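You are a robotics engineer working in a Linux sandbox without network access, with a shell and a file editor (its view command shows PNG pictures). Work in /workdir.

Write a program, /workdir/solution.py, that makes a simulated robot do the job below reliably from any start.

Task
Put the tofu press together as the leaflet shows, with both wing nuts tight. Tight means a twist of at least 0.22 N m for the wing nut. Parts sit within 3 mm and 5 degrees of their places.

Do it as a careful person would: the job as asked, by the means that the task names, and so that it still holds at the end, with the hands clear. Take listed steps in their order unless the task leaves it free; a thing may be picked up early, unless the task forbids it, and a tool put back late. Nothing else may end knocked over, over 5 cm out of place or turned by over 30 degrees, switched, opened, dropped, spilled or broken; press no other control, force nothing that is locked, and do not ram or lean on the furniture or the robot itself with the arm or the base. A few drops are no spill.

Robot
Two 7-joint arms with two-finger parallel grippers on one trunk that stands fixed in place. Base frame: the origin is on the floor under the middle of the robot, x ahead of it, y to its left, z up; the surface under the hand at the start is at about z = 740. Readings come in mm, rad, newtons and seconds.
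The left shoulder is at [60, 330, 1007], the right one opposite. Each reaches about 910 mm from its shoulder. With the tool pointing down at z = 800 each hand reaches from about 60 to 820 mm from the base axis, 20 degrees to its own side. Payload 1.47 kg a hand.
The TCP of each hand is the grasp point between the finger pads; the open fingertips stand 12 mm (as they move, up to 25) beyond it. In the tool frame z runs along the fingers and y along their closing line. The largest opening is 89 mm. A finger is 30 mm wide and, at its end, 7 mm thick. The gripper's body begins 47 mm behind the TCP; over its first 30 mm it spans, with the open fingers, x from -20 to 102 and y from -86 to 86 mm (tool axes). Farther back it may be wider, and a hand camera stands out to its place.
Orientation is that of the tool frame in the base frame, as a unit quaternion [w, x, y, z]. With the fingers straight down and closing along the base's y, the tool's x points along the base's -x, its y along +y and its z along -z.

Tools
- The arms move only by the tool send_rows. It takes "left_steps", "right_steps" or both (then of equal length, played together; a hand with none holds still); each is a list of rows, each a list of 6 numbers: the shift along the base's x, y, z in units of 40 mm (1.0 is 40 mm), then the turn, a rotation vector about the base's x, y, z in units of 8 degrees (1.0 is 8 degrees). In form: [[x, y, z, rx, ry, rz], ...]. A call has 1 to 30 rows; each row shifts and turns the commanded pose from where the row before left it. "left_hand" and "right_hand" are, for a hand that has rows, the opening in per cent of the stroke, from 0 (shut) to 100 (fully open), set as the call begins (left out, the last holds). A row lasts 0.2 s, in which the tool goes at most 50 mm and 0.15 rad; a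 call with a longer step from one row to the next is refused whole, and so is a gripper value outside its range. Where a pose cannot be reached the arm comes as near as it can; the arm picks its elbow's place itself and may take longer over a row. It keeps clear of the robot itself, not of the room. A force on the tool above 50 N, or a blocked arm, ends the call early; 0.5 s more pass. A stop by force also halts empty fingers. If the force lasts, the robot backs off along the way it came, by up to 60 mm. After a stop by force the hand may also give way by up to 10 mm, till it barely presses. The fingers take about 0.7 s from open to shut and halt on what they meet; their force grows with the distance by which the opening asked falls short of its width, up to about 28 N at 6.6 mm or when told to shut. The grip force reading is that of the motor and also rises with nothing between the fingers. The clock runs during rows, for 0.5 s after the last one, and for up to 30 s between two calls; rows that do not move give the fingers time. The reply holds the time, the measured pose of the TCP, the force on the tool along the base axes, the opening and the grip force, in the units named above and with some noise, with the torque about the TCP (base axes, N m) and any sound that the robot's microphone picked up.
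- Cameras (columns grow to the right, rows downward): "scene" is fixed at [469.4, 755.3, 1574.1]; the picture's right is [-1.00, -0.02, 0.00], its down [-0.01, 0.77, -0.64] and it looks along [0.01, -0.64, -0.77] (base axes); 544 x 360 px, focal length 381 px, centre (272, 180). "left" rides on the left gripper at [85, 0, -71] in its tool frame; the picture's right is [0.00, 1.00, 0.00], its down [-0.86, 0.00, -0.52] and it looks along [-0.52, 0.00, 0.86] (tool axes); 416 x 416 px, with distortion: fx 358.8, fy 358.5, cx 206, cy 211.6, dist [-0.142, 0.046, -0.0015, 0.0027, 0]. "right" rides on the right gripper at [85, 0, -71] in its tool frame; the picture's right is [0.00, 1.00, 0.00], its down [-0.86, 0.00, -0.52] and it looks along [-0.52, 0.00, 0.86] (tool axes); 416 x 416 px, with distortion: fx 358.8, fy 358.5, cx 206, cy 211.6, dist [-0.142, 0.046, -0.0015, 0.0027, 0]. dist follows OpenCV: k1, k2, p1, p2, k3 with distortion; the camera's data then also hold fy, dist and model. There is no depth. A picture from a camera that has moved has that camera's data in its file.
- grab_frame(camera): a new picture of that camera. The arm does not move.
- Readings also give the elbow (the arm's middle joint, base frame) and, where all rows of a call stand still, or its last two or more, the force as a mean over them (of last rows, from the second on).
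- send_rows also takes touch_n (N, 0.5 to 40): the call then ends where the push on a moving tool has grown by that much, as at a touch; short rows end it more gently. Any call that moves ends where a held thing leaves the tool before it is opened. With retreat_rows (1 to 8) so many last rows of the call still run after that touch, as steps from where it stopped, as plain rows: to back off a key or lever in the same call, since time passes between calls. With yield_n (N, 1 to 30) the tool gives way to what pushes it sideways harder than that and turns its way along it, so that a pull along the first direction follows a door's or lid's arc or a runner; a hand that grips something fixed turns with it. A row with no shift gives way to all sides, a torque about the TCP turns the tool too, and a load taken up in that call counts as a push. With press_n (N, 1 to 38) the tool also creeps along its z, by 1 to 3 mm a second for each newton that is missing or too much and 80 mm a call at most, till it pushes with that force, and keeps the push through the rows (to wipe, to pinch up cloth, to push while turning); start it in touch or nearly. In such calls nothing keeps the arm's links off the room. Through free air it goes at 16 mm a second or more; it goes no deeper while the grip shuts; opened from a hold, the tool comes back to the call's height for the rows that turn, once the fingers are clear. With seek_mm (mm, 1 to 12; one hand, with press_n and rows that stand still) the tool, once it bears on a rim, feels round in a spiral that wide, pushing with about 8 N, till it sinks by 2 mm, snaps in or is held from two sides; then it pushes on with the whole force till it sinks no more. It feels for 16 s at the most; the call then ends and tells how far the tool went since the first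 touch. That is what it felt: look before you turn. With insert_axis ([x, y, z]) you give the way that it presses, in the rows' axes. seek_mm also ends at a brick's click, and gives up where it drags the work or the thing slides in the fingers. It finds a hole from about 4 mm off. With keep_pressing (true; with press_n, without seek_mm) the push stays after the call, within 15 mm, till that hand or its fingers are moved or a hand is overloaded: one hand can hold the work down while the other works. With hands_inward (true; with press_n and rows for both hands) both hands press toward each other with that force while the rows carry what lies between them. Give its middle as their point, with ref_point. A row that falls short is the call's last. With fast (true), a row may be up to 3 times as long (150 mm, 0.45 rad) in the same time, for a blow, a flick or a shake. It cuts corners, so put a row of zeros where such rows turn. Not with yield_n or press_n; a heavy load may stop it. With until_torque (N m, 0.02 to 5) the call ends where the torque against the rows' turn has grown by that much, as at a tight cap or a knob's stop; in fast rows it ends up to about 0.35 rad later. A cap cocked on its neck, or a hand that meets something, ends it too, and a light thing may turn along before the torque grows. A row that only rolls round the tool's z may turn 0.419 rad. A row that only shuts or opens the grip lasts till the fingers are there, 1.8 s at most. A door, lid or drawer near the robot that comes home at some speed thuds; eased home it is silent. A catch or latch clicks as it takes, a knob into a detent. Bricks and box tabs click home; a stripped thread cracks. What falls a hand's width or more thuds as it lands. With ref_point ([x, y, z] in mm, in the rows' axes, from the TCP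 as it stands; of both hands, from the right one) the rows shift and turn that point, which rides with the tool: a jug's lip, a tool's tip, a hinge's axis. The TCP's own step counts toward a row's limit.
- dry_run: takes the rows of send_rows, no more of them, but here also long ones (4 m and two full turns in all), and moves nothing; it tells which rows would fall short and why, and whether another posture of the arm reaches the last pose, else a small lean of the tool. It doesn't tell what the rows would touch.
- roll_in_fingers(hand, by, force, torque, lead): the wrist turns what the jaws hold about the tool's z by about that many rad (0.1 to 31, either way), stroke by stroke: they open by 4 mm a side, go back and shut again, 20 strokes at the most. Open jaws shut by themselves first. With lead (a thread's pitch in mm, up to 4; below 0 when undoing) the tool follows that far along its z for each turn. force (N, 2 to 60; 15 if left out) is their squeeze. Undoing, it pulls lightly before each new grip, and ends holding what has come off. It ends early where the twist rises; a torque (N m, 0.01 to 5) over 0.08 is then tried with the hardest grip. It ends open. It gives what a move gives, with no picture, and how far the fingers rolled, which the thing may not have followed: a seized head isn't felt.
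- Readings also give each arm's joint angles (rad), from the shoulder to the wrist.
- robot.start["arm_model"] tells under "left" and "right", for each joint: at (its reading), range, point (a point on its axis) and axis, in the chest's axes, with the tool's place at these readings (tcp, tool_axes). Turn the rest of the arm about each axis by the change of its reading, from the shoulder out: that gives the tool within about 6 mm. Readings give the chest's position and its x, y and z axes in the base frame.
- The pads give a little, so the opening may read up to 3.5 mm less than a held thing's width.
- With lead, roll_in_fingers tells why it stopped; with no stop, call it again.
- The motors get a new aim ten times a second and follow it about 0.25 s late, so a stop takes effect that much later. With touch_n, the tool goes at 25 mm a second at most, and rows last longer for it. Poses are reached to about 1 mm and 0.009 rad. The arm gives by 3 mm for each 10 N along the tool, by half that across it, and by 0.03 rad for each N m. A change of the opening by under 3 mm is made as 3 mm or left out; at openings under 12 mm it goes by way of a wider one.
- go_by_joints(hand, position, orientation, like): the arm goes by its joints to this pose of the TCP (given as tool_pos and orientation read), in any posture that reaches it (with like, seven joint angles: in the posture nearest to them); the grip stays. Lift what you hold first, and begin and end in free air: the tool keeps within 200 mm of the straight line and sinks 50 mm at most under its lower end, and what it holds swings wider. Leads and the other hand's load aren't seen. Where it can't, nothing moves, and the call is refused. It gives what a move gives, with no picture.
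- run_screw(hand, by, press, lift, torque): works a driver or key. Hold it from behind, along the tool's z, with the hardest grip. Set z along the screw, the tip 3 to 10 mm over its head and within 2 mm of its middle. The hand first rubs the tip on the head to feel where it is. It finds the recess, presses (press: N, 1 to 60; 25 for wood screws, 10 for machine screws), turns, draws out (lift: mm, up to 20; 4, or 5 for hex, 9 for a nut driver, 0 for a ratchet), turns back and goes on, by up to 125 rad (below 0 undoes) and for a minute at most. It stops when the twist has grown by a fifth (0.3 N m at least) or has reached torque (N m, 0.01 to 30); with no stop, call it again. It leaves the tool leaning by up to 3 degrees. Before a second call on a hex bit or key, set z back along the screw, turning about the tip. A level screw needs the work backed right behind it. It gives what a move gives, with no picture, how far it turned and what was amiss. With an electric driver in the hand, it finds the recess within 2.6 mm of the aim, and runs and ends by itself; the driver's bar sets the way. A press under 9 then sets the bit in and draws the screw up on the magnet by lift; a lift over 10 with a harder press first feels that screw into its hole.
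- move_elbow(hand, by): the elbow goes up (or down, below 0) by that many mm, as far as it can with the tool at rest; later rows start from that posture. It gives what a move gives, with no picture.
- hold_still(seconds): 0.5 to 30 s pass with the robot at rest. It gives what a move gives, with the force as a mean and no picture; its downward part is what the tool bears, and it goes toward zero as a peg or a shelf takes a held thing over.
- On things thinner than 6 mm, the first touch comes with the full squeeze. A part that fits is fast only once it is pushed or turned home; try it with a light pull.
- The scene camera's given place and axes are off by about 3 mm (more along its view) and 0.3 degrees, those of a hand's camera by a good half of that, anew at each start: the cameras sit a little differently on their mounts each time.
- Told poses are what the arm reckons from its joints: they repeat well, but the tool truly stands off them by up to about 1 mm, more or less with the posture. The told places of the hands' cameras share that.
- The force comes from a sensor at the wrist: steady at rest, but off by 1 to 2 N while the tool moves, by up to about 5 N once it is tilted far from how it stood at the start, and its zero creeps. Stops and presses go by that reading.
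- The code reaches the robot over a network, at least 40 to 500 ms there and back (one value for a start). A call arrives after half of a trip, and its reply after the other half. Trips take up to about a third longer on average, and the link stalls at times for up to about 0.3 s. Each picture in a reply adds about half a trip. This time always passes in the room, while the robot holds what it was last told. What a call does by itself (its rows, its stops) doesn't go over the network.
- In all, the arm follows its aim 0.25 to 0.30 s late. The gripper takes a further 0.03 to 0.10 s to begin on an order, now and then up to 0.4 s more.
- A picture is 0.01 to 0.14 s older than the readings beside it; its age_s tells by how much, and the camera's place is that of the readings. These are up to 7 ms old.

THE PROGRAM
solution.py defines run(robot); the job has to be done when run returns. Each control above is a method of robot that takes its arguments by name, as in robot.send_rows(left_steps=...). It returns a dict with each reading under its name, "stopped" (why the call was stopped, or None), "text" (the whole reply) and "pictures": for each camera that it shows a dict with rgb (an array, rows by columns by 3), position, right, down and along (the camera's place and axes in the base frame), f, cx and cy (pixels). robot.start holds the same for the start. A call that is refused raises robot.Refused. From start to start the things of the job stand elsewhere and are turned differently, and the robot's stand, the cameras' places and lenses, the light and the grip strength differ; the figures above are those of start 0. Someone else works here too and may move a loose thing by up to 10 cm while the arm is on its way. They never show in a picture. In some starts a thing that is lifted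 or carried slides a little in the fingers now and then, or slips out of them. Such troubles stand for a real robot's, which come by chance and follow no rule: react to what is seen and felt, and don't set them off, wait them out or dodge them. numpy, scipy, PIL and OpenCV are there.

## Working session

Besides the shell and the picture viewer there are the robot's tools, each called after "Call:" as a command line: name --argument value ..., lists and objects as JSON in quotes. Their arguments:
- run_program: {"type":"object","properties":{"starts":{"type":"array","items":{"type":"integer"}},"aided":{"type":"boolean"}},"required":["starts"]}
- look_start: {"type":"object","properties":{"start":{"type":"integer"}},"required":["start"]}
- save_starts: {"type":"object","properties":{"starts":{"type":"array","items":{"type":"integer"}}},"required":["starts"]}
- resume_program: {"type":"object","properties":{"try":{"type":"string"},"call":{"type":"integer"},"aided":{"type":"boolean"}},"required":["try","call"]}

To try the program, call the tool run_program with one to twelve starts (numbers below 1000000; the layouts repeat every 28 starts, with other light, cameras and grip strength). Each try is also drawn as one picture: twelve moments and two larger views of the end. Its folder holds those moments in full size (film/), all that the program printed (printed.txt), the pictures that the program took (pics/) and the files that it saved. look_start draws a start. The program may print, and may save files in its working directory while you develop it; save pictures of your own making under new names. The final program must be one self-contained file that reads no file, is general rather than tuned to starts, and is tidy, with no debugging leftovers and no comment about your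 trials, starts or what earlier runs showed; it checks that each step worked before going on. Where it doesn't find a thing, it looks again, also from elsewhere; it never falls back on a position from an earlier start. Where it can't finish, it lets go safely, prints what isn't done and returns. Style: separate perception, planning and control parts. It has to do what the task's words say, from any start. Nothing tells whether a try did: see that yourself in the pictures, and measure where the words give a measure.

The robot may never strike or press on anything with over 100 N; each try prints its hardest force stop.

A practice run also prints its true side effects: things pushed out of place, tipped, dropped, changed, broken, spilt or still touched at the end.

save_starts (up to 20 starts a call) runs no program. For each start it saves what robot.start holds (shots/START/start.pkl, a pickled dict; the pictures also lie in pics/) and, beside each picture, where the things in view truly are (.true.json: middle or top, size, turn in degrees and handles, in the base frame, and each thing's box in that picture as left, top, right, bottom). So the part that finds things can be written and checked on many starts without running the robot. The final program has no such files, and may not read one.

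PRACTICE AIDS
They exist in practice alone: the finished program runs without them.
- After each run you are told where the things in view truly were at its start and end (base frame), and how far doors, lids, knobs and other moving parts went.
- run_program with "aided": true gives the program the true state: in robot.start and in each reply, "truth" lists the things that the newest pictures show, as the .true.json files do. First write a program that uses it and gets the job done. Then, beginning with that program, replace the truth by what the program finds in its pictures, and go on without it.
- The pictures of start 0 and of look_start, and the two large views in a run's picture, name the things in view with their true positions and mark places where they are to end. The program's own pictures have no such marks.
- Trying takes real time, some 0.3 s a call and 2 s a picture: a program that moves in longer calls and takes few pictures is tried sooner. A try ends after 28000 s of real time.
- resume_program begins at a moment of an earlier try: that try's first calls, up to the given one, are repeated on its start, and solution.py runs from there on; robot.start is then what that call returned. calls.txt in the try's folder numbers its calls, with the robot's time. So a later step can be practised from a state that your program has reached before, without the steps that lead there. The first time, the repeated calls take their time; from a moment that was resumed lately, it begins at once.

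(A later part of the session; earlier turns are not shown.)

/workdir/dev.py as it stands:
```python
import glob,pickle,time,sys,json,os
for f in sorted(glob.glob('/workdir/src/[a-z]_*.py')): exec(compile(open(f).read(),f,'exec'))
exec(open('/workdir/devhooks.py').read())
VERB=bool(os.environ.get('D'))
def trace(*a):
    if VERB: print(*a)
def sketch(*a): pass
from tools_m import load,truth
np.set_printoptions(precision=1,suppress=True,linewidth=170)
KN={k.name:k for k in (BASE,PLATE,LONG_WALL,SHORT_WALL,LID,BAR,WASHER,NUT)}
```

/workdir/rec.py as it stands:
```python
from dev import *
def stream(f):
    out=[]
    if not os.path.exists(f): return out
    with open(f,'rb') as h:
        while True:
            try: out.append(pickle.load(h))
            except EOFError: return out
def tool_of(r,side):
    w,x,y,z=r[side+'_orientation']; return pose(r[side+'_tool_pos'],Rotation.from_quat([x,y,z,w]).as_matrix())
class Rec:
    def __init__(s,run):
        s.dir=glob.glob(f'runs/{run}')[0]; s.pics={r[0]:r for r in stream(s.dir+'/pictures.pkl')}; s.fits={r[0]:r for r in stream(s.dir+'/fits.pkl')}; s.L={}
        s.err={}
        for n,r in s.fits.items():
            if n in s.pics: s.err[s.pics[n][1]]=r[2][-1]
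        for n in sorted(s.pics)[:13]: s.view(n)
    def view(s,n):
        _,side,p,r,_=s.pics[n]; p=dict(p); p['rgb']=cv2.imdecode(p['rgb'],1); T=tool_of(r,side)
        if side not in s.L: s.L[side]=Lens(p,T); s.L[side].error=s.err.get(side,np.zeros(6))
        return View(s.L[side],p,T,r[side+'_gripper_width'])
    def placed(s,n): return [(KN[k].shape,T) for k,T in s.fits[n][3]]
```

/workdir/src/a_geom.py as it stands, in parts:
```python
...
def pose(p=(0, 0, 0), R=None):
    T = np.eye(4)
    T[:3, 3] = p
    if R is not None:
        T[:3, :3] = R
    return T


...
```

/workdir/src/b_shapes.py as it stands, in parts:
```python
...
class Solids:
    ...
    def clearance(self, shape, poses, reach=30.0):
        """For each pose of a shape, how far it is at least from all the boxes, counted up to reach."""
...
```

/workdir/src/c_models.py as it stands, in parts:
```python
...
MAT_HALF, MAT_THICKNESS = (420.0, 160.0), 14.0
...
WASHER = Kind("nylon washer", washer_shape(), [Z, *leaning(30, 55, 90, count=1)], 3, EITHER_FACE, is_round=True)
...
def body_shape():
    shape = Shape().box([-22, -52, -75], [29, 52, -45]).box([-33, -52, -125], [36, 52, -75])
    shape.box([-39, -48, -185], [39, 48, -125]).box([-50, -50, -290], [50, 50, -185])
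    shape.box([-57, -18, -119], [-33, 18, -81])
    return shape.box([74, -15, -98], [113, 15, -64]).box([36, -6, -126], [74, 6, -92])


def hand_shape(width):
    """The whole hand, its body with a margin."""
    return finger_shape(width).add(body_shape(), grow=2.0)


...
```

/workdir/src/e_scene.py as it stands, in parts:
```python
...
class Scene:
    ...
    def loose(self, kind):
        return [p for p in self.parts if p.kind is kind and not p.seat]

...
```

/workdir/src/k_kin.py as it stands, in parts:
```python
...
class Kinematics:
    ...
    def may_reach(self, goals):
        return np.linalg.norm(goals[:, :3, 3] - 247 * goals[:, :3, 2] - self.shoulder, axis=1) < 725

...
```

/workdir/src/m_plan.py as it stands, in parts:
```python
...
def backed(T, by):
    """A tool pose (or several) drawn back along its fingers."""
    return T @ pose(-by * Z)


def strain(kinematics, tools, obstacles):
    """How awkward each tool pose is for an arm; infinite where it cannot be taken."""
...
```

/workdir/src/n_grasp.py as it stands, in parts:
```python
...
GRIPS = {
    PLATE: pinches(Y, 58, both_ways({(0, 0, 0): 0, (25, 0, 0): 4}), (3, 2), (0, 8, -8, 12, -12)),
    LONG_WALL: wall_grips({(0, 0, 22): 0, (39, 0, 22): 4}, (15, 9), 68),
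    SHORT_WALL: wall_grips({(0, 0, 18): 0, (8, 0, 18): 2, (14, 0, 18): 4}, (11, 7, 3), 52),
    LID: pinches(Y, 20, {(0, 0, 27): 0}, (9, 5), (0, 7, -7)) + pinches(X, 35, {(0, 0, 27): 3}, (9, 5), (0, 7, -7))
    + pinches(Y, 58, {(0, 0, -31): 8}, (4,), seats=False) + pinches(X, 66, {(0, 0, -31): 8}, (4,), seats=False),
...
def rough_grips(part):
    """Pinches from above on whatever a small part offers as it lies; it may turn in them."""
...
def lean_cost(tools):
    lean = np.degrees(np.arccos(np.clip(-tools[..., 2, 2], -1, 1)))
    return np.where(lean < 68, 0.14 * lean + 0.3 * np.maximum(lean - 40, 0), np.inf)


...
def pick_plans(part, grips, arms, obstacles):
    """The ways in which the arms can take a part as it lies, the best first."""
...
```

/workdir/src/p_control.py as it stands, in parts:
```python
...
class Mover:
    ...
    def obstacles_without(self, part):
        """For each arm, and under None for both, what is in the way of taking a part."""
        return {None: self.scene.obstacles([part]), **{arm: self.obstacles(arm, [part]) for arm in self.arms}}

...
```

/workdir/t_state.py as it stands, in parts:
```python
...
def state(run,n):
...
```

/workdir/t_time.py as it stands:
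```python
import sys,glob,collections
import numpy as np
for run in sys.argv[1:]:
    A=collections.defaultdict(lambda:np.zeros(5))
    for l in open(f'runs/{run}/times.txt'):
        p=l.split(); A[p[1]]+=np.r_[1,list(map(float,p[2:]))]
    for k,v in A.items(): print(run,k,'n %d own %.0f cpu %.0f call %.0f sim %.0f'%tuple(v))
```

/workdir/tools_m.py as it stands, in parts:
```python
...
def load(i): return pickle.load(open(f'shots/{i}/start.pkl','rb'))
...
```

```bash
cd /workdir && cat src/q_observe.py src/e_scene.py; cat t_state.py
```

```text
class Observer:
    """Takes the cameras where they are needed to keep the scene up to date."""

    SEARCH_ORDER = [BAR, PLATE, LONG_WALL, LID, SHORT_WALL, WASHER, NUT]

    def __init__(self, mover):
        self.mover, self.scene, self.press_in_doubt = mover, mover.scene, False

    def views_of(self, target, distance, count, arms=None, probes=None):
        views = []
        for _ in range(count):
            views.append(self.mover.view(target, distance, arms, views, probes))
        return views

    def table_frame(self):
        """A frame on the mat under the base: y along the base and to the left, x away from the robot."""
        along = self.scene.base[:3, 0] * np.sign(self.scene.base[1, 0])
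        return pose(self.scene.base[:3, 3] - BASE_THICKNESS * Z, np.array([np.cross(along, Z), along, Z]).T)

    def find_base(self, views):
        """Search for the base, bare or with parts on it, in more and more views."""
        scene, area = self.scene, ((250, -400), (850, 450))
        for spot in ((520, 50), (520, -150), (520, 250), (660, 50), (420, 50)):
            views.append(self.mover.view(np.r_[spot, scene.table_z + 20], 450, earlier=views[2:]))
            search = Search(BASE, views, scene.things([BASE, *scene.seated()]), scene.ground(with_press=False),
                            covered_by={part.kind.shape.colour for part in scene.seated()} - {"dark"})
            if scene.seated():
                guesses = search.guesses(search.spots(*area), 8)
                if read_press(scene, views, starts=[BASE.nearest(search.climb(T), scene.base) for T in guesses]):
                    return
                continue
            fits = search.run(*area)
            trace('base', *[(f.pose[:3, 3], f.quality, f.purity, f.count) for f in fits[:1]])  #DEV
            if fits and fits[0].quality > 0.3:
                found = fits[0].pose if scene.base is None else BASE.nearest(fits[0].pose, scene.base)
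                return scene.move_base(level_pose(found, found[2, 3]))
        raise Trouble("the base is nowhere to be seen")

    def survey(self):
        """Find the base, the mat, the leaflet and the parts, and calibrate both cameras on the way."""
        scene, mover = self.scene, self.mover
        if RESUMED: return True  #DEV
        self.find_base([View(arm.lens, mover.link.robot.start["pictures"][arm.side], arm.tool, arm.width)
                        for arm in mover.arms])
        frame = self.table_frame()
        scene.unexplored = [(Shape().box([-260, -600, 0], [260, 600, 96]).box([220, -600, 0], [600, 600, 256]), frame)]
        zones, middle, own = [], [], []
        for arm in mover.arms[::-1]:
            end = apply(frame, 300 * np.sign(arm.home[1, 3]) * Y)
            middle += self.views_of(frame[:3, 3], 335, 3, [arm])
            scene.base = calibrate(scene, middle[-3:]).pose
            zones.append((self.views_of(end, 400, 3, [arm]), end, 260))
            own.append(middle[-3:] + zones[-1][0])
        scene.table_z, views = scene.base[2, 3] - BASE_TOP, own[0] + own[1]
        read_mat(scene, views)
        read_leaflet(scene, views)
        read_parts(scene, zones + [(middle, frame[:3, 3], 260)], self.SEARCH_ORDER)
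        bases = [calibrate(scene, some).pose for some in own]
        trace('bases', bases[0][:3, 3], bases[1][:3, 3], [a.lens.error * RD for a in mover.arms])  #DEV
        scene.base = nudged(bases[0], offset(*bases) / 2)
        scene.table_z = scene.base[2, 3] - BASE_TOP
        scene.mat[2, 3] = scene.table_z + MAT_THICKNESS
        for part in scene.parts:
            part.pose = refit(scene, part, showing(views, part) or views).pose
        read_racks(scene)
        scene.unexplored = []
        return True

    def review(self, near, distance=330, wanted=None, guess=None):
        """Look round a place: forget the loose parts that are gone, find new ones, and try harder for a wanted kind."""
        scene = self.scene
        near = np.r_[near[:2], scene.table_z + MAT_THICKNESS]
        views = self.views_of(near, distance, 3)
        for part in [p for p in scene.parts if not (p.seat or p.held) and len(showing(views, p)) > 1]:
            fit = refit(scene, part, showing(views, part))
            trace('   review', part.kind.name, part.pose[:3, 3].round(), 'q %.2f p %.2f n %d' % (fit.quality, fit.purity, fit.count))  #DEV
            if believable(part.kind, fit) and fit.count > 120:
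                part.pose = fit.pose
            elif fit.count > 80 and fit.quality < 0.4 and not believable(part.kind, fit):
                scene.parts.remove(part)
        before, zones = scene.missing(wanted), [(views, near, 0.6 * distance)]
        if guess:
            fit = refit(scene, guess, views)
            trace('   guess', guess.kind.name, fit.pose[:3, 3].round(), 'q %.2f p %.2f n %d' % (fit.quality, fit.purity, fit.count))  #DEV
            if believable(wanted, fit) and fit.quality > 0.65 and scene.has_room(wanted, fit.pose):
                scene.parts.append(Part(wanted, fit.pose))
        read_parts(scene, zones, self.SEARCH_ORDER)
        if scene.missing(wanted) == before:
            read_parts(scene, zones, [wanted], askew=True)
        sketch('review', views, [(p.kind.shape, p.pose) for p in scene.parts if not p.held])  #DEV
        return scene.missing(wanted) < before

    def hunt(self, kind):
        """Look all over the table until a loose part of this kind turns up."""
        frame = self.table_frame()
        for distance in (380, 290):
            for spot in itertools.product((-110, 110), (0, -200, 200, -400, 400)):
                if self.review(apply(frame, [*spot, 0]), distance, kind):
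                    return
        raise Trouble(f"no {kind.name} is to be seen")

    def relocate(self, part, *spots):
        """Find a part anew that was let go or lost: round where it last was, else round these spots."""
        known = list(self.scene.parts)
        self.scene.parts.remove(part)
        for spot in (part.pose[:3, 3], *spots):
            if self.review(spot, wanted=part.kind, guess=part):
                break
        for found in set(self.scene.loose(part.kind)) - set(known):
            if gap(found.pose, part.pose)[0] < 10:
                found.failed = part.failed
            for seat in self.scene.free_seats(part.kind):
                if sits_well(self.scene, part.kind, seat, found.pose):
                    self.scene.settle(found, seat, found.pose)

    def inspect(self, part):
        """Make out from close by how a small part lies."""
        scene, kind, at = self.scene, part.kind, part.pose[:3, 3]
        views = self.views_of(at, 190, 3, probes=apply(part.pose, kind.corners[::5]))
        search = Search(kind, views, scene.things([part]), scene.ground())
        fits = [refit(scene, part, views)]
        fits += [refit(scene, part, views, fit.pose) for fit in search.run(at[:2] - 15, at[:2] + 15, 8)[:3]]
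        best = max(fits, key=lambda fit: fit.quality)
        trace('   inspect', kind.name, best.pose[:3, 3], [(round(angle(f.pose[:3, 2], Z)), f.quality, f.purity) for f in fits])  #DEV
        sketch('inspect', views, [(kind.shape, best.pose)])  #DEV
        if not believable(kind, best):
            self.relocate(part)
            raise Trouble(f"the {kind.name} is not where it was")
        part.pose, part.inspected = best.pose, True

    def confirm(self, part, arm):
        """See the part once more from where the hand sets out to take it."""
        view = arm.look()
        fit = refit(self.scene, part, [view], reaches=(10, 6, 4, 2.5, 1.5))
        distance, spin = gap(part.pose, fit.pose)
        trace('   confirm', offset(part.pose, fit.pose) * RD, 'q %.2f p %.2f n %d' % (fit.quality, fit.purity, fit.count))  #DEV
        sketch('confirm', [view], [(part.kind.shape, fit.pose)])  #DEV
        if fit.quality < 0.3 or fit.purity < 0.1:
            self.relocate(part)
            raise Trouble(f"the {part.kind.name} is not where it was")
        part.pose = fit.pose
        if distance > 5 or spin > 8:
            part.inspected = False
            raise Trouble(f"the {part.kind.name} lies otherwise than it did")

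    def check_grasp(self, arm, views):
        """Make out how a part sits in the fingers; gives how far it has slid, and where the base shows beside it."""
        kind, before = arm.held.kind, arm.tool @ arm.in_hand
        held, base = read_grasp(self.scene, views, kind, before)
        sketch('align', views, [(kind.shape, held.pose), (BASE.shape, base.pose)] + [(p.kind.shape, base.pose @ p.on_base) for p in self.scene.seated()])  #DEV
        arm.check_hold()
        if held.quality < 0.22:
            raise Trouble(f"the {kind.name} is not held as it should be")
        arm.in_hand = inv(arm.tool) @ held.pose
        return np.linalg.norm(apply(held.pose - before, kind.corners), axis=1).max(), base.pose

    def confirm_held(self, giver, taker):
        """See a part that one hand holds out from where the other sets out to take it."""
        part, views = giver.held, taker.look_both()
        fit = Fit(part.kind.shape, giver.tool @ giver.in_hand, doubt(2.5, 1.5))
        adjust([fit], views, [], (10, 6, 4, 2.5, 1.5), anchored(views))
        trace('   held out', offset(fit.guess, fit.pose) * RD, 'q %.2f n %d' % (fit.quality, fit.count))  #DEV
        sketch('pass', views, [(part.kind.shape, fit.pose)])  #DEV
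        if fit.quality < 0.3:
            raise Trouble(f"the {part.kind.name} is not held as it should be")
        part.pose = fit.pose

    def align(self, arm):
        """See where the press is and how a part sits in the fingers; gives how far the part has slid."""
        views = arm.look_both()
        self.press_in_doubt = not read_press(self.scene, views, [(arm.held.kind.shape, arm.tool @ arm.in_hand)])
        if self.press_in_doubt:
            raise Trouble("the press is not where it was")
        slid, base = self.check_grasp(arm, views)
        self.scene.move_base(base)
        return slid

    def find_press(self):
        """See the press from two sides, and search for it if it has gone."""
        views = self.views_of(self.scene.base[:3, 3], 330, 2)
        if not read_press(self.scene, views):
            self.find_base(views)
            read_press(self.scene, self.views_of(self.scene.base[:3, 3], 330, 2))
        self.press_in_doubt = False

    def is_seated(self, part, seat, arm):
        """Whether a part shows on its seat, from where the arms are or from other sides; else it is found anew."""
        scene, views = self.scene, arm.look_both()
        for count in range(max(len(views), 2 - part.kind.small), len(views) + 3):
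            while len(views) < count:
                views.append(self.mover.view(part.pose[:3, 3], 240, [arm], views))
            read_press(scene, views, apart=part)
            fit = read_seated(scene, part, views)
            trace('   seated? q', fit.quality, fit.count, offset(seat.pose, inv(scene.base) @ part.kind.nearest(fit.pose, scene.base @ seat.pose)) * RD)  #DEV
            sketch('seated', views, [(part.kind.shape, fit.pose), (BASE.shape, scene.base)] + [(p.kind.shape, p.pose) for p in self.scene.seated() if p is not part])  #DEV
            if fit.quality > 0.3 and sits_well(scene, part.kind, seat, fit.pose):
                scene.settle(part, seat, fit.pose)
                return True
        part.seat, part.pose = None, fit.pose
        self.relocate(part)
        return False

    def misplaced(self):
        """The parts that a last look round the press shows off their seats."""
        scene = self.scene
        views = self.views_of(raised(scene.base, 60)[:3, 3], 300, 4)
        read_press(scene, views)
        fits = {part: read_seated(scene, part, views) for part in scene.seated()}
        for p, f in fits.items(): trace('   end', p.kind.name, f.quality, f.count, offset(p.seat.pose, inv(scene.base) @ p.kind.nearest(f.pose, scene.base @ p.seat.pose)) * RD)  #DEV
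        return [part for part, fit in fits.items()
                if fit.count > 100 and (fit.quality < 0.15 or not sits_well(scene, part.kind, part.seat, fit.pose))]
class Part:
    """One part of the kit: loose at a pose, or on its seat at a pose relative to the base."""

    def __init__(self, kind, T):
        self.kind, self.pose = kind, T
        self.seat = self.on_base = None
        self.held = self.inspected = self.run_down = False
        self.failed = []

    def blame(self, arm, grip):
        """What it costs to take this part much as in an attempt that failed."""
        return sum(15 * (np.linalg.norm(offset(hold, grip.hold) * [1, 1, 1, 30, 30, 30]) < 12) + 2 * (side is arm)
                   for side, hold in self.failed)


class Scene:
    """What is known of the table and of everything on it."""

    def __init__(self):
        self.table_z, self.base, self.mat = TABLE_Z, None, None
        self.parts, self.racks, self.walls = [], [], []
        self.unexplored = [(Shape().box([150, -900, 0], [1200, 900, 165]).box([680, -900, 0], [1200, 900, 270]),
                            pose([0, 0, TABLE_Z]))]

    def loose(self, kind):
        return [p for p in self.parts if p.kind is kind and not p.seat]

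    def missing(self, kind):
        return sum(seat.kind is kind for seat in SEATS) - sum(part.kind is kind for part in self.parts)

    def seated(self, kind=None):
        return [p for p in self.parts if p.seat and kind in (None, p.kind)]

    def free_seats(self, kind):
        return [seat for seat in SEATS if seat.kind is kind and all(p.seat is not seat for p in self.parts)]

    def settle(self, part, seat, T):
        """Note that a part seen at T is on its seat; a nut keeps its height on the rod and its turn."""
        part.seat, part.on_base, found = seat, seat.pose, inv(self.base) @ T
        if part.kind is NUT:
            part.on_base = pose([*seat.pose[:2, 3], found[2, 3]], turn(Z, heading(found)))
        self.move_base(self.base)

    def move_base(self, T):
        self.base = T
        for part in self.seated():
            part.pose = T @ part.on_base

    def things(self, without=()):
        """The placed shapes of the kit and its racks."""
        base = [(BASE.shape, self.base)] if self.base is not None and BASE not in without else []
        return base + self.racks + [(p.kind.shape, p.pose) for p in self.parts if not (p.held or p in without)]

    def has_room(self, kind, T):
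        """Whether a part at T would keep out of the known things."""
        return (Solids(self.things() + self.walls).distance(apply(T, 0.8 * kind.skin)) < 0).mean() < 0.1

    def floor(self):
        return [(TABLE, pose([0, 0, self.table_z]))] + ([(MAT, self.mat)] if self.mat is not None else [])

    def obstacles(self, without=(), more=()):
        return Solids(self.things(without) + self.floor() + self.walls + self.unexplored + list(more))

    def ground(self, with_press=True):
        """A function that gives the height of what a loose part could lie on."""
        if self.mat is None:
            return lambda spots: np.full(spots.shape[:-1], self.table_z + MAT_THICKNESS)
        heights = np.full((1300, 1800), self.table_z, np.float32)
        press = [(Shape().box([-150, -70, -1], [150, 70, 0]), self.base)]
        press += [(p.kind.shape, p.pose) for p in self.seated()]
        boxes = [c for shape, T in [(MAT, self.mat)] + press * with_press for c in apply(T, shape.corners())]
        for corners in sorted(boxes, key=lambda c: c[:, 2].max()):
            hull = cv2.convexHull((8 * (corners[:, 1::-1] + [900, 0])).astype(np.int32))
            cv2.fillConvexPoly(heights, hull, float(np.sort(corners[:, 2])[4:].mean()), cv2.LINE_8, 3)

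        def height(spots):
            cell = np.clip(spots + [0.5, 900.5], 0, [1299, 1799]).astype(int)
            return heights[cell[..., 0], cell[..., 1]]

        return height


from rec import *
from types import SimpleNamespace
class FR:
    class Refused(Exception): pass
    def __init__(s,start): s.start=start
def state(run,n):
    st=[s for s in stream(glob.glob('runs/'+run)[0]+'/states.pkl') if s['n']<=n][-1]
    def shapes(L):
        out=[]
        for fr,h,T in L:
            s=Shape(); s.frames,s.halves=fr,h; out.append((s,T))
        return out
    sc=Scene(); m=Mover(FR(st['start']),sc)
    sc.table_z,sc.base,sc.mat,sc.racks,sc.walls,sc.unexplored=st['table_z'],st['base'],st['mat'],shapes(st['racks']),shapes(st['walls']),[]
    for k,T,i,ob,ins in st['parts']:
        p=Part(KN[k],T); p.seat,p.on_base,p.inspected=None if i is None else SEATS[i],ob,ins; sc.parts.append(p)
    for a,(e,c) in zip(m.arms,st['lens']): a.lens.error,a.lens.mat_colour=e,c
    return sc,m
```

View /workdir/runs/021_start7/k0310_inspect.jpg

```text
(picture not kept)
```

```bash
cd /workdir && cat src/c_models.py && cat > tmp/d1.py <<'EOF'
from t_state import *
import time
sc,m=state('021_start7',370)
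np.set_printoptions(precision=1,suppress=True)
part=sc.loose(WASHER)[0]
print(part.pose.round(2)); print('mat',sc.mat.round(2), MAT_HALF)
ob=m.obstacles_without(part)
grips=GRIPS[WASHER]
tools=part.pose@np.array([g.first for g in grips])
lc=lean_cost(tools); print(len(grips), np.isfinite(lc).sum())
ok=np.isfinite(lc)&m.arms[1].kinematics.may_reach(tools); print('reach',ok.sum())
i=np.flatnonzero(ok)
for w in (32.5,38.5):
    c=ob[None].clearance(hand_shape(w),pose(2*Z)@tools[i],8.0); print(w,np.sort(c)[::-1][:20])
c=ob[None].clearance(hand_shape(32.5),pose(2*Z)@tools[i],8.0)
for k in np.argsort(-c)[:15]:
    g=grips[i[k]]; T=tools[i[k]]
    print(c[k].round(1),g.width,g.cost,T[:3,3],T[:3,2].round(2),T[:3,1].round(2),strain(m.arms[1].kinematics,[T,backed(T,55)],ob[m.arms[1]]), ob[m.arms[1]].clearance(body_shape(),[backed(T,55)],5.0))
t=time.time(); print(len(pick_plans(part,grips,m.arms,ob)),time.time()-t)
rg=rough_grips(part); print(len(rg), len(pick_plans(part,rg,m.arms,ob)))
EOF
PYTHONPATH=$PYTHONPATH:/workdir python tmp/d1.py
```

```text
TABLE_Z = 740.0                 # a first guess; the level is measured from the press base
MAT_HALF, MAT_THICKNESS = (420.0, 160.0), 14.0
BASE_THICKNESS, LEAFLET_HEIGHT = 22.0, 320.0
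BASE_TOP = MAT_THICKNESS + BASE_THICKNESS
ROD_X, ROD_TOP = 125.0, 117.0   # from the middle of the base's top face
THREAD_PITCH, GROOVE_DEPTH = 1.25, 8.0
STROKE = 89.0
HALF_TURN = [np.eye(3), turn(Z, 180)]
ON_EDGE = pose(R=turn(X, 90))


class Kind:
    """A sort of part: its shape, the turns that leave it alike, and the ways it may lie."""

    def __init__(self, name, shape, ups, step, symmetry=HALF_TURN, is_round=False, perches=(0,)):
        self.name, self.shape, self.ups, self.step = name, shape, unit(ups), step
        self.symmetry, self.is_round, self.perches = symmetry, is_round, perches
        self.corners = shape.corners().reshape(-1, 3)
        self.radius = np.linalg.norm(self.corners, axis=1).max()
        self.small = self.radius < 30
        self.skin = shape.skin(min(9.0, self.radius / 3.5))

    def attitudes(self, askew=False):
        """Rotations that cover the ways in which such a part may lie: by itself or, askew, on other things."""
        count, found = int(np.clip(self.radius * 0.7, 18, 90)) // 2 * 2, []
        rolled = [turn(axis, a) @ Z for axis in (X, Y)[:1 + (self.radius < 60)] for a in range(0, 181, 18)]
        for up in rolled if askew and not self.small else self.ups:
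            alike = any(np.allclose(S @ up, up) for S in self.symmetry[1:])
            yaws = np.arange(count // 2 if alike else count) * 360 / count
            found += [turn(Z, a) @ swing(up, Z) for a in (yaws[:1] if alike and self.is_round else yaws)]
        return np.array(found)

    def nearest(self, T, like):
        """The pose that looks the same as T and is turned most like the other."""
        R = max((T[:3, :3] @ S for S in self.symmetry), key=lambda R: np.trace(R.T @ like[:3, :3]))
        if self.is_round:
            axis = R[:, 2] * np.sign(R[:, 2] @ like[:3, 2] + 1e-9)
            R = swing(like[:3, 2], axis) @ like[:3, :3]
        return pose(T[:3, 3], R)


def leaning(*tilts, count=4):
    """Directions that lean from z by these angles, all round half of the compass."""
    return [turn(Z, 180 * i / count) @ turn(Y, t) @ Z for t in tilts for i in range(count)]


def slab(shape, a, b, low, high):
    return shape.box([-a, -b, low], [a, b, high]).prism(rectangle(a, b), low, high)


def wall_shape(length, height, notches, frame):
    a, h, floor = length / 2, height / 2, height / 2 - 27.3
    shape = Shape("light").box([-a, -h, -5], [a, floor, 5], frame)
    outline, end = [(-a, -h), (a, -h), (a, h)], a
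    for x in notches:
        side = [(6.9, h), (5.55, h - 2.6), (5.55, floor)]
        outline += [(x + u, v) for u, v in side] + [(x - u, v) for u, v in side[::-1]]
        shape.box([x + 6, floor, -5], [end, h, 5], frame)
        end = x - 6
    return shape.box([-a, floor, -5], [end, h, 5], frame).prism(outline + [(-a, h)], -5, 5, frame)


def base_shape():
    shape = Shape("dark", 5).box([-150, -70, -BASE_THICKNESS], [150, 70, 0]).prism(rectangle(149.9, 69.9), -19, 0)
    for k in (-1, 1):
        shape.opening(rectangle(100.7, 5.6, (0, 35 * k)), 0)
        shape.box([k * ROD_X - 3.6, -3.6, 0], [k * ROD_X + 3.6, 3.6, ROD_TOP])
        shape.box([k * ROD_X - 7, -7, 0], [k * ROD_X + 7, 7, 6])
    return shape


def plate_shape():
    shape = slab(Shape("white", 4), 83, 29, -4, 4)
    return shape.bore(3.5, (39, 0), -4, 4).bore(3.5, (-39, 0), -4, 4)


def lid_shape():
    shape = slab(Shape("light", 2.5), 33, 29, -37, -25).box([-17.5, -10, -25], [17.5, 10, 37])
    return shape.prism(rectangle(17.5, 9.8), -25, 36.6, knob=True)


def bar_shape():
    shape = slab(Shape("dark", 4), 144.9, 14.9, -9, 9)
    return shape.bore(4.75, (ROD_X, 0), -9, 9).bore(4.75, (-ROD_X, 0), -9, 9)


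def washer_shape():
    return Shape("white", 2).rod(12.4, -4, 4).prism(circle(12.35, n=32), -3.85, 3.85).bore(4.8, (0, 0), -3.85, 3.85)


def nut_shape():
    shape = Shape("brass", 1.5).rod(7.5, -11, -0.2, n=4).prism(circle(7.6), -11, -0.2).bore(4.6, (0, 0), -11, -0.2)
    wing = [(7, -8.8), (19, -3), (21, 7), (20.3, 9.6), (18, 11), (13.5, 11), (11.5, 9.8), (7, 1)]
    for R in HALF_TURN:
        frame = pose(R=R) @ ON_EDGE
        shape.prism(wing, -1.75, 1.75, frame)
        shape.box([6, -4, -1.75], [19, 1, 1.75], frame).box([12, 0, -1.75], [20, 10.3, 1.75], frame)
    return shape


EITHER_FACE = HALF_TURN + [turn(X, 180), turn(Y, 180)]
BASE = Kind("press base", base_shape(), [Z], 12)
PLATE = Kind("drain plate", plate_shape(), [Z], 7, EITHER_FACE, perches=(7, 0))
LONG_WALL = Kind("long wall", wall_shape(200, 68, (78, 0, -78), ON_EDGE), [Z, Y], 6)
SHORT_WALL = Kind("short wall", wall_shape(114, 52, (35, -35), inv(ON_EDGE)), [Z, Y], 5)
LID = Kind("pressing lid", lid_shape(), [Z, *leaning(19), turn(X, 73) @ Z, turn(Y, 76) @ Z], 7)
BAR = Kind("press bar", bar_shape(), [Z, Y, turn(X, 25) @ Z, turn(X, 60) @ Z], 7, EITHER_FACE)
WASHER = Kind("nylon washer", washer_shape(), [Z, *leaning(30, 55, 90, count=1)], 3, EITHER_FACE, is_round=True)
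NUT = Kind("wing nut", nut_shape(), [Z, -Z, *leaning(30, 150), *leaning(60, 90, 120, count=6)], 3)
MAT = slab(Shape("mat", 12), *MAT_HALF, -MAT_THICKNESS, 0)
TABLE = Shape().box([-1500, -1500, -60], [1500, 1500, 0])


def rack_shape(kind):
    """The blocks or rails that hold a part of this kind at first, in the part's frame."""
    x, y, low, high = {PLATE: (60, 39, -11, -4), LONG_WALL: (70, 14, -34, -23), SHORT_WALL: (49, 14, -26, -15)}[kind]
    shape = Shape()
    for k in (-1, 1):
        for near, far in [(-y, y)] if kind is PLATE else [(5.5, y), (-y, -5.5)]:
            shape.box([k * x - 7, near, low], [k * x + 7, far, high])
    return shape


def fingertip(width):
    """How far the fingertips stand beyond the TCP at this opening."""
    return np.sqrt(55 ** 2 - (width / 2 - 9) ** 2) - 30


def finger_shape(width):
    shape, w, tip = Shape(), width / 2, fingertip(width)
    for k in (-1, 1):
        shape.box([-15.5, k * w, tip - 40], [15.5, k * (w + 7), tip])
        shape.box([-9, k * (w + 7), tip - 45], [9, k * (w + 14), tip - 9])
        shape.box([-14, k * (0.8 * w + 3), tip - 72], [14, k * (w + 18), tip - 40])
        shape.box([-8, k * (w + 18), tip - 80], [8, k * (w + 34), tip - 47])
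        shape.box([-8, k * (w + 34), tip - 88], [8, k * (0.8 * w + 53), tip - 59])
    return shape


def pad_outline(width):
    """The edges of the open fingers that their camera sees against the room."""
    shape, w, tip = Shape("black", 1.5), width / 2, fingertip(width)
    for k in (-1, 1):
        shape.line(np.array([11, k * w, tip - 1]), np.array([-10, k * w, tip - 1]), -k * Y, Z)
        shape.line(np.array([-14.5, k * w, tip - 6]), np.array([-14.5, k * w, tip - 26]), -k * Y, -X)
        for _ in range(4):
            shape.line(np.array([14.3, k * (w + 2.5), tip]), np.array([14.3, k * (w + 5.5), tip]), X, Z)
    return shape


def body_shape():
    shape = Shape().box([-22, -52, -75], [29, 52, -45]).box([-33, -52, -125], [36, 52, -75])
    shape.box([-39, -48, -185], [39, 48, -125]).box([-50, -50, -290], [50, 50, -185])
    shape.box([-57, -18, -119], [-33, 18, -81])
    return shape.box([74, -15, -98], [113, 15, -64]).box([36, -6, -126], [74, 6, -92])


def hand_shape(width):
    """The whole hand, its body with a margin."""
    return finger_shape(width).add(body_shape(), grow=2.0)


class Seat:
    """Where a part belongs on the base, how far above that it meets its guides, and how far above it is safely in."""

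    def __init__(self, kind, at, entry, inside, yaw=0):
        self.kind, self.pose, self.entry, self.inside = kind, pose(at, turn(Z, yaw)), entry, inside


SEATS = [Seat(PLATE, (0, 0, 4), 6.5, 2.2),
         *[Seat(LONG_WALL, (0, y, 26), 16, 2.2) for y in (35, -35)],
         *[Seat(SHORT_WALL, (x, 0, 34), 24.7, 3, 90) for x in (78, 0, -78)],
         *[Seat(LID, (x, 0, 45), 52, 4) for x in (39, -39)],
         Seat(BAR, (0, 0, 91), 35, 4),
         *[Seat(WASHER, (x, 0, 104), 17, 11) for x in (ROD_X, -ROD_X)],
         *[Seat(NUT, (x, 0, 119), 9, 8.3) for x in (ROD_X, -ROD_X)]]


[[  -0.6    0.     0.8  666.4]
 [  -0.    -1.    -0.  -262.4]
 [   0.8   -0.     0.6  750.5]
 [   0.     0.     0.     1. ]]
mat [[  0.   -1.    0.  500.6]
 [  1.    0.    0.  -50.4]
 [  0.    0.    1.  752.9]
 [  0.    0.    0.    1. ]] (420.0, 160.0)
7680 2610
reach 1400
32.5 [2.4 2.4 2.2 2.2 1.5 1.5 1.4 1.4 1.3 1.3 1.3 1.3 1.1 1.1 1.1 1.1 1.1 1.  1.  1. ]
38.5 [2.2 2.2 2.1 2.1 1.7 1.7 1.5 1.5 1.3 1.3 1.2 1.2 1.1 1.1 1.1 1.1 0.9 0.8 0.8 0.8]
2.4 24.5 10.5 [ 675.8 -255.8  772.3] [-0.  -0.4 -0.9] [-0.3 -0.9  0.4] [1.8 1.9] [5.]
2.4 24.5 10.5 [ 675.8 -255.8  772.3] [-0.  -0.4 -0.9] [ 0.3  0.9 -0.4] [13.2 13.7] [5.]
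2.2 24.5 10.5 [ 675.8 -269.1  772.2] [-0.   0.4 -0.9] [ 0.3 -0.9 -0.4] [1.5 1.6] [5.]
2.2 24.5 10.5 [ 675.8 -269.1  772.2] [-0.   0.4 -0.9] [-0.3  0.9  0.4] [16.3 16.8] [5.]
1.5 24.5 4.5 [ 675.8 -256.2  771.4] [-0.  -0.4 -0.9] [ 0.3  0.9 -0.4] [13.2 13.7] [5.]
1.5 24.5 4.5 [ 675.8 -256.2  771.4] [-0.  -0.4 -0.9] [-0.3 -0.9  0.4] [1.8 1.9] [5.]
1.4 24.5 8.5 [ 672.  -270.3  771.8] [-0.   0.4 -0.9] [ 0.3 -0.9 -0.4] [1.5 1.6] [5.]
1.4 24.5 8.5 [ 672.  -270.3  771.8] [-0.   0.4 -0.9] [-0.3  0.9  0.4] [16.1 16.6] [5.]
1.3 24.5 4.5 [ 675.8 -268.7  771.3] [-0.   0.4 -0.9] [ 0.3 -0.9 -0.4] [1.5 1.6] [5.]
1.3 24.5 4.5 [ 675.8 -268.7  771.3] [-0.   0.4 -0.9] [-0.3  0.9  0.4] [16.3 16.8] [5.]
1.3 24.5 8.5 [ 672.  -254.7  771.9] [-0.  -0.4 -0.9] [ 0.3  0.9 -0.4] [13.  13.5] [5.]
1.3 24.5 8.5 [ 672.  -254.7  771.9] [-0.  -0.4 -0.9] [-0.3 -0.9  0.4] [1.7 1.8] [5.]
1.1 24.5 2.5 [ 671.9 -255.1  771. ] [-0.  -0.4 -0.9] [ 0.3  0.9 -0.4] [13.  13.5] [5.]
1.1 24.5 2.5 [ 671.9 -255.1  771. ] [-0.  -0.4 -0.9] [-0.3 -0.9  0.4] [1.7 1.8] [5.]
1.1 24.5 10.5 [ 675.  -265.9  773.3] [ 0.   0.2 -1. ] [ 0.2 -1.  -0.2] [1.4 1.4] [5.]
0 0.4640939235687256
1406 0
```

```bash
cd /workdir && cat t_plan.py && ls shots/7 shots/7/pics && python - <<'EOF'
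import json,glob
for n in range(28):
    seen={}
    for f in glob.glob(f'shots/{n}/pics/*.true.json'):
        d=json.load(open(f))
        L=d if isinstance(d,list) else d.get('things',d)
        for t in L: seen[t['name']]=t
    if n==7:
        for k,t in seen.items(): print(t)
EOF
```

```text
from dev import *
class FR:
    class Refused(Exception): pass
    def __init__(s,start): s.start=start
def scene_from_rec(n):
    f=f'tmp/scene{n}.pkl'
    sc=Scene(); sc.base,sc.mat,w,ps=pickle.load(open(f,'rb'))
    for fr,h,T in w: s=Shape(); s.frames,s.halves=fr,h; sc.walls.append((s,T))
    sc.parts=[Part(KN[k],T) for k,T in ps]; read_racks(sc); sc.unexplored=[]
    return sc
def tell(tag,part,pl,t0):
    a=part.pose@pl.grip.first; b=pl.goal@pl.grip.hold
    if V_ or tag!='seat' or pl.cost>24: print('  ',tag,part.kind.name,part.pose[:3,3].round(),'%.0f'%angle(part.pose[:3,2],Z),pl.arm.side[0],'cost %.0f'%pl.cost,'w',pl.grip.width,'' if pl.grip.firm else 'rough','lean %.0f %.0f'%(angle(a[:3,2],-Z),angle(b[:3,2],-Z)),'skew',pl.grip.skew,'goal',pl.goal[:3,3].round(),'%.0f'%angle(pl.goal[:3,2],Z),'rise',pl.rise,'%.1fs'%(time.time()-t0))
def simulate(sc,m):
    for seat in SEATS:
        if not sc.loose(seat.kind): continue
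        for k in range(4):
            t0=time.time()
            try: pl,part=plan_next(sc,seat.kind,m.arms,m.obstacles_without); straight=pl.seat
            except Trouble as e: print('   NONE',e,[p.pose[:3,3].round() for p in sc.loose(seat.kind)]); part=sc.loose(seat.kind)[0]; straight=sc.free_seats(seat.kind)[0]; break
            tell('seat' if straight else 'down',part,pl,t0)
            if pl.giver: print('      PASS',pl.giver.goal[:3,3].round())
            if straight:
                a=pl.arm; part.held=True; a.held=part; a.in_hand=inv(pl.grip.hold)
                def put(a,T,w):
                    x,y,z,ww=Rotation.from_matrix(T[:3,:3]).as_quat(); r=m.link.readings
                    r[a.side+'_tool_pos']=T[:3,3]; r[a.side+'_orientation']=[ww,x,y,z]; r[a.side+'_joint angles']=a.kinematics.solve([T])[0][0]; r[a.side+'_gripper_width']=w
                at=lambda h: raised(pl.goal,h)@pl.grip.hold
                put(a,at(pl.rise),pl.grip.width); put(a.other,a.other.home,89); t0=time.time()
                o=side_viewpoints(a.other,a,[at(pl.seat.entry+8),at(0),backed(at(0),45)],sc); ok=None
                for k,(c,T) in enumerate(o[:5]):
                    try: route(a.other,T,m.obstacles(a.other,beside=True),a.other.shape()); ok=k; break
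                    except Trouble: pass
                if V_ or ok is None or o[ok][0]>35:
                    P=raised(pl.goal,pl.rise)[:3,3]; e=(T@a.lens.mount)[:3,3] if o else P
                    print('      helper',part.kind.name,a.other.side[0],len(o),ok,ok is not None and ('cost %.0f'%c,(e-P).round(),'apart %.0f'%angle(e-P,(a.tool@a.lens.mount)[:3,3]-P)),'%.1fs'%(time.time()-t0))
                put(a,a.home,89); a.held=None; part.held=False
                break
            up=angle(pl.goal[:3,2],Z); up=min(up,180-up) if len(part.kind.symmetry)>2 else up
            if up<=SELF_RIGHTING.get(part.kind,0)+1: part.pose=level_pose(pl.goal,754-part.kind.corners[:,2].min())
            elif part.kind is NUT: part.pose=pose([*pl.goal[:2,3],762],turn(Z,40)@turn(X,90))
            else: part.pose=pl.goal
        part.seat=straight or sc.free_seats(seat.kind)[0]; part.on_base=part.seat.pose; sc.move_base(sc.base)
        if seat.kind is NUT:
            try: plan_turning(raised(part.pose,7),m.arms,sc.obstacles())
            except Trouble as e: print('   ',e)
if __name__=='__main__':
  V_=os.environ.get('V')
  for n in map(int,sys.argv[1:]):
    sc=scene_from_rec(n); m=Mover(FR(load(n%28)),sc); print(n); T0=time.time()
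    simulate(sc,m); print('   total %.0fs'%(time.time()-T0))
shots/7:
pics
start.pkl

shots/7/pics:
000_left.json
000_left.png
000_left.true.json
000_right.json
000_right.png
000_right.true.json
000_scene.json
000_scene.png
000_scene.true.json
{'name': 'drain plate', 'centre': [455.0, 245.0, 765.0], 'size': [166.0, 58.0, 8.0], 'yaw': -90.0, 'tilt': 0, 'foot_top_z': [761.0, 769.0], 'box': [377, 62, 426, 123]}
{'name': 'long wall', 'centre': [625.0, 245.0, 788.0], 'size': [200.0, 10.0, 68.0], 'yaw': -90.0, 'tilt': 0, 'foot_top_z': [754.0, 822.0], 'box': [338, 222, 428, 262]}
{'name': 'short wall', 'centre': [625.0, -295.0, 780.0], 'size': [114.0, 10.0, 52.0], 'yaw': -90.0, 'tilt': 0, 'foot_top_z': [754.0, 806.0], 'box': [-13, 222, 41, 253]}
{'name': 'pressing lid', 'centre': [390.0, -454.0, 791.0], 'size': [66.0, 58.0, 74.0], 'yaw': 151.0, 'tilt': 0, 'foot_top_z': [754.0, 828.0]}
{'name': 'press bar', 'centre': [625.0, -50.0, 763.0], 'size': [290.0, 30.0, 18.0], 'yaw': -90.0, 'tilt': 0, 'foot_top_z': [754.0, 772.0], 'box': [66, 215, 304, 243]}
{'name': 'nylon washer', 'centre': [667.0, -262.0, 752.0], 'size': [25.0, 25.0, 8.0], 'yaw': -34.0, 'tilt': 52, 'foot_top_z': [736.0, 767.0], 'box': [25, 247, 41, 253]}
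{'name': 'wing nut', 'centre': [405.0, -350.0, 765.0], 'size': [42.0, 16.0, 22.0], 'yaw': -90.0, 'tilt': 0, 'foot_top_z': [754.0, 776.0]}
{'name': 'press base', 'centre': [500.0, -50.0, 823.0], 'size': [300.0, 140.0, 139.0], 'yaw': -90.0, 'tilt': 0, 'foot_top_z': [754.0, 893.0], 'box': [8, 65, 341, 196]}
{'name': 'tofu press board', 'centre': [500.0, -50.0, 753.0], 'size': [840.0, 320.0, 26.0], 'yaw': -90.0, 'tilt': 0, 'foot_top_z': [740.0, 766.0], 'box': [-13, -2, 427, 245]}
```

```bash
cd /workdir && cat src/b_shapes.py src/a_geom.py && python t_time.py 021_start7 | tail -20
```

```text
# ======================================================================================
# Models of the kit and of the hand.  A part's x is its long side, its z is up as assembled.
# ======================================================================================
class Shape:
    """A rigid body: boxes that fill it, and points along its edges with the faces that meet there."""

    def __init__(self, colour=None, spacing=3.0):
        self.colour, self.spacing = colour, spacing
        self.frames, self.halves = np.zeros((0, 4, 4)), np.zeros((0, 3))
        self.edge, self.tangent, self.face_a, self.face_b = np.zeros((4, 0, 3))
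        self.smooth, self.inner = np.zeros((2, 0), bool)

    def box(self, low, high, frame=np.eye(4)):
        low, high = np.array(low, float), np.array(high, float)
        self.frames = np.append(self.frames, [frame @ pose((low + high) / 2)], 0)
        self.halves = np.append(self.halves, [np.abs(high - low) / 2], 0)
        return self

    def rod(self, radius, low, high, at=(0, 0), n=6):
        a, b = radius * np.cos(np.pi / 2 / n), radius * np.sin(np.pi / 2 / n)
        for i in range(n):
            self.box([-a, -b, low], [a, b, high], pose([*at, 0], turn(Z, 180 * i / n)))
        return self

    def line(self, a, b, face_a, face_b, smooth=False, inner=False):
        n = max(1, round(np.linalg.norm(b - a) / self.spacing))
        self.edge = np.vstack([self.edge, a + np.outer((np.arange(n) + 0.5) / n, b - a)])
        self.tangent = np.vstack([self.tangent, [unit(b - a)] * n])
        self.face_a = np.vstack([self.face_a, [face_a] * n])
        self.face_b = np.vstack([self.face_b, [face_b] * n])
        self.smooth = np.append(self.smooth, [smooth] * n)
        self.inner = np.append(self.inner, [inner] * n)

    def prism(self, outline, low, high, frame=np.eye(4), knob=False):
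        """The edges of an anticlockwise outline drawn out along the frame's z; a knob is rounded and has no foot."""
        R = frame[:3, :3]
        lower, upper = (apply(frame, np.c_[outline, np.full(len(outline), z)]) for z in (low, high))
        sides = unit(np.cross(np.roll(lower, -1, 0) - lower, upper - lower))
        for i, side in enumerate(sides):
            j = (i + 1) % len(outline)
            self.line(upper[i], upper[j], R[:, 2], side, smooth=knob)
            if not knob:
                self.line(lower[i], lower[j], -R[:, 2], side)
            if np.cross(side, sides[j]) @ R[:, 2] > 0:
                self.line(lower[j], upper[j], side, sides[j], smooth=knob or side @ sides[j] > 0.6)
        return self

    def opening(self, outline, height, facing=1):
        """The rim of a hole or groove in a face that looks up (or down)."""
        rim = np.c_[outline, np.full(len(outline), height)]
        for a, b in zip(rim, np.roll(rim, -1, 0)):
            self.line(a, b, facing * Z, unit(np.cross(Z, b - a)), inner=True)
        return self

    def bore(self, radius, at, low, high):
        rim = circle(radius, at, 12)
        return self.opening(rim, high).opening(rim, low, -1)

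    def add(self, other, T=np.eye(4), grow=0.0):
        """Take in the boxes of another shape."""
        self.frames = np.append(self.frames, T @ other.frames, 0)
        self.halves = np.append(self.halves, other.halves + grow, 0)
        return self

    def corners(self):
        signs = np.array(list(itertools.product((-1, 1), repeat=3)))
        return np.array([apply(F, signs * h) for F, h in zip(self.frames, self.halves)])

    def skin(self, spacing):
        """Points all over the boxes."""
        points = []
        for F, h in zip(self.frames, self.halves):
            grid = np.stack(np.meshgrid(*[np.linspace(-e, e, int(2 * e / spacing) + 2) for e in h]), -1).reshape(-1, 3)
            points.append(apply(F, grid[(np.abs(grid) > h - 1e-6).any(1)]))
        points = np.vstack(points)
        return points[Solids([(self, np.eye(4))]).distance(points) > -0.5]


class Solids:
    """The boxes of several placed shapes, for distances and lines of sight."""

    def __init__(self, placed):
        placed = list(placed)
        frames = np.concatenate([T @ s.frames for s, T in placed] + [np.zeros((0, 4, 4))])
        self.halves = np.concatenate([s.halves for s, _ in placed] + [np.zeros((0, 3))])
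        self.R, self.p = frames[:, :3, :3], frames[:, :3, 3]

    def distance(self, points, reach=60.0):
        """Signed distance of each point from the nearest box, counted up to reach."""
        flat = points.reshape(-1, 3)
        best = np.full(len(flat), reach)
        spans = (np.abs(self.R) @ self.halves[..., None])[..., 0] + reach
        near = ((self.p + spans > flat.min(0)) & (self.p - spans < flat.max(0))).all(1)
        for R, p, h in zip(self.R[near], self.p[near], self.halves[near]):
            out = np.abs(R.T @ flat.T - (p @ R)[:, None]) - h[:, None]
            best = np.minimum(best, np.sqrt((np.maximum(out, 0) ** 2).sum(0)) + np.minimum(out.max(0), 0))
        return best.reshape(points.shape[:-1])

    def clearance(self, shape, poses, reach=30.0):
        """For each pose of a shape, how far it is at least from all the boxes, counted up to reach."""
        F = np.asarray(poses)[:, None] @ shape.frames
        centres, radii = F[..., :3, 3], np.linalg.norm(shape.halves, axis=1)
        best = np.full(len(F), reach)
        for B, p, h in zip(self.R, self.p, self.halves):
            outside = np.maximum(np.abs((centres - p) @ B) - h, 0)
            i, j = np.nonzero((outside ** 2).sum(2) < (radii + reach) ** 2)
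            if len(i):
                own, d = F[i, j, :3, :3].transpose(0, 2, 1) @ B, (centres[i, j] - p) @ B
                crossed = np.cross(own[:, :, None], np.eye(3)).reshape(-1, 9, 3)
                axes = np.concatenate([own, np.broadcast_to(np.eye(3), own.shape), unit(crossed + 1e-7)], 1)
                spans = np.abs(axes) @ h + (np.abs(axes @ own.transpose(0, 2, 1)) * shape.halves[j, None]).sum(2)
                np.minimum.at(best, i, (np.abs(axes @ d[..., None])[..., 0] - spans).max(1))
        return best

    def hides(self, points, eye, grow=0.0, lead=0.4):
        """Which points lie behind some box as seen from the eye."""
        if not len(self.p) or not len(points):
            return np.zeros(len(points), bool)
        rays = points - eye
        length = np.linalg.norm(rays, axis=1)
        origin = np.einsum("bij,bi->bj", self.R, eye - self.p)[..., None]
        way = self.R.transpose(0, 2, 1) @ (rays / length[:, None]).T
        scale = 1 / np.where(np.abs(way) < 1e-9, 1e-9, way)
        middle, spread = -origin * scale, (self.halves[..., None] + grow) * np.abs(scale)
        enter, leave = (middle - spread).max(1), (middle + spread).min(1)
        return ((enter < leave) & (enter < length - lead) & (enter > 0)).any(0)


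def circle(radius, at=(0, 0), n=20):
    a = np.arange(n) * 2 * np.pi / n
    return at + radius / np.cos(np.pi / n) ** 0.7 * np.c_[np.cos(a), np.sin(a)]


def rectangle(a, b, at=(0, 0)):
    return at + np.array([[-a, -b], [a, -b], [a, b], [-a, b]], float)


import contextlib
import copy
import functools
import itertools

import cv2
import numpy as np
from scipy import ndimage, optimize
from scipy.spatial.transform import Rotation

# ======================================================================================
# Geometry.  Poses are 4x4 matrices; lengths are mm; angles are degrees unless named rad.
# ======================================================================================
X, Y, Z = np.eye(3)
DOWN = np.diag([-1.0, 1.0, -1.0])


def unit(v):
    v = np.asarray(v, float)
    return v / np.maximum(np.linalg.norm(v, axis=-1, keepdims=True), 1e-12)


def expm(rotvec):
    return Rotation.from_rotvec(rotvec).as_matrix()


def logm(R):
    return Rotation.from_matrix(R).as_rotvec()


def turn(axis, degrees):
    return expm(unit(axis) * np.radians(degrees))


def swing(a, b):
    """The shortest rotation that takes direction a to direction b."""
    a, b = unit(a), unit(b)
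    axis = np.cross(a, b)
    if np.linalg.norm(axis) < 1e-9:
        axis = np.cross(a, X if abs(a[0]) < 0.9 else Y)
    return expm(unit(axis) * np.arccos(np.clip(a @ b, -1, 1)))


def angle(a, b):
    return np.degrees(np.arccos(np.clip(unit(a) @ unit(b), -1, 1)))


def pose(p=(0, 0, 0), R=None):
    T = np.eye(4)
    T[:3, 3] = p
    if R is not None:
        T[:3, :3] = R
    return T


def inv(T):
    return pose(-T[:3, :3].T @ T[:3, 3], T[:3, :3].T)


def apply(T, points):
    return np.asarray(points, float) @ T[:3, :3].T + T[:3, 3]


def shifted(T, by):
    return pose(T[:3, 3] + by, T[:3, :3])


def raised(T, by):
    return shifted(T, by * Z)


def nudged(T, step):
    """T moved by step[:3] and turned about its own origin by the rotation vector step[3:]."""
    return pose(T[:3, 3] + step[:3], expm(step[3:]) @ T[:3, :3])


def offset(A, B):
    """The step that takes pose A to pose B."""
    return np.r_[B[:3, 3] - A[:3, 3], logm(B[:3, :3] @ A[:3, :3].T)]


def gap(A, B):
    """Distance and angle between two poses."""
    step = offset(A, B)
    return np.linalg.norm(step[:3]), np.degrees(np.linalg.norm(step[3:]))


def heading(T):
    return np.degrees(np.arctan2(T[1, 0], T[0, 0]))


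def orthonormal(M):
    u, _, vt = np.linalg.svd(M)
    return u @ vt


021_start7 send_rows n 284 own 120 cpu 119 call 900 sim 945
021_start7 grab_frame n 102 own 0 cpu 0 call 84 sim 0
021_start7 move_elbow n 3 own 0 cpu 0 call 4 sim 5
021_start7 go_by_joints n 3 own 0 cpu 0 call 10 sim 12
```

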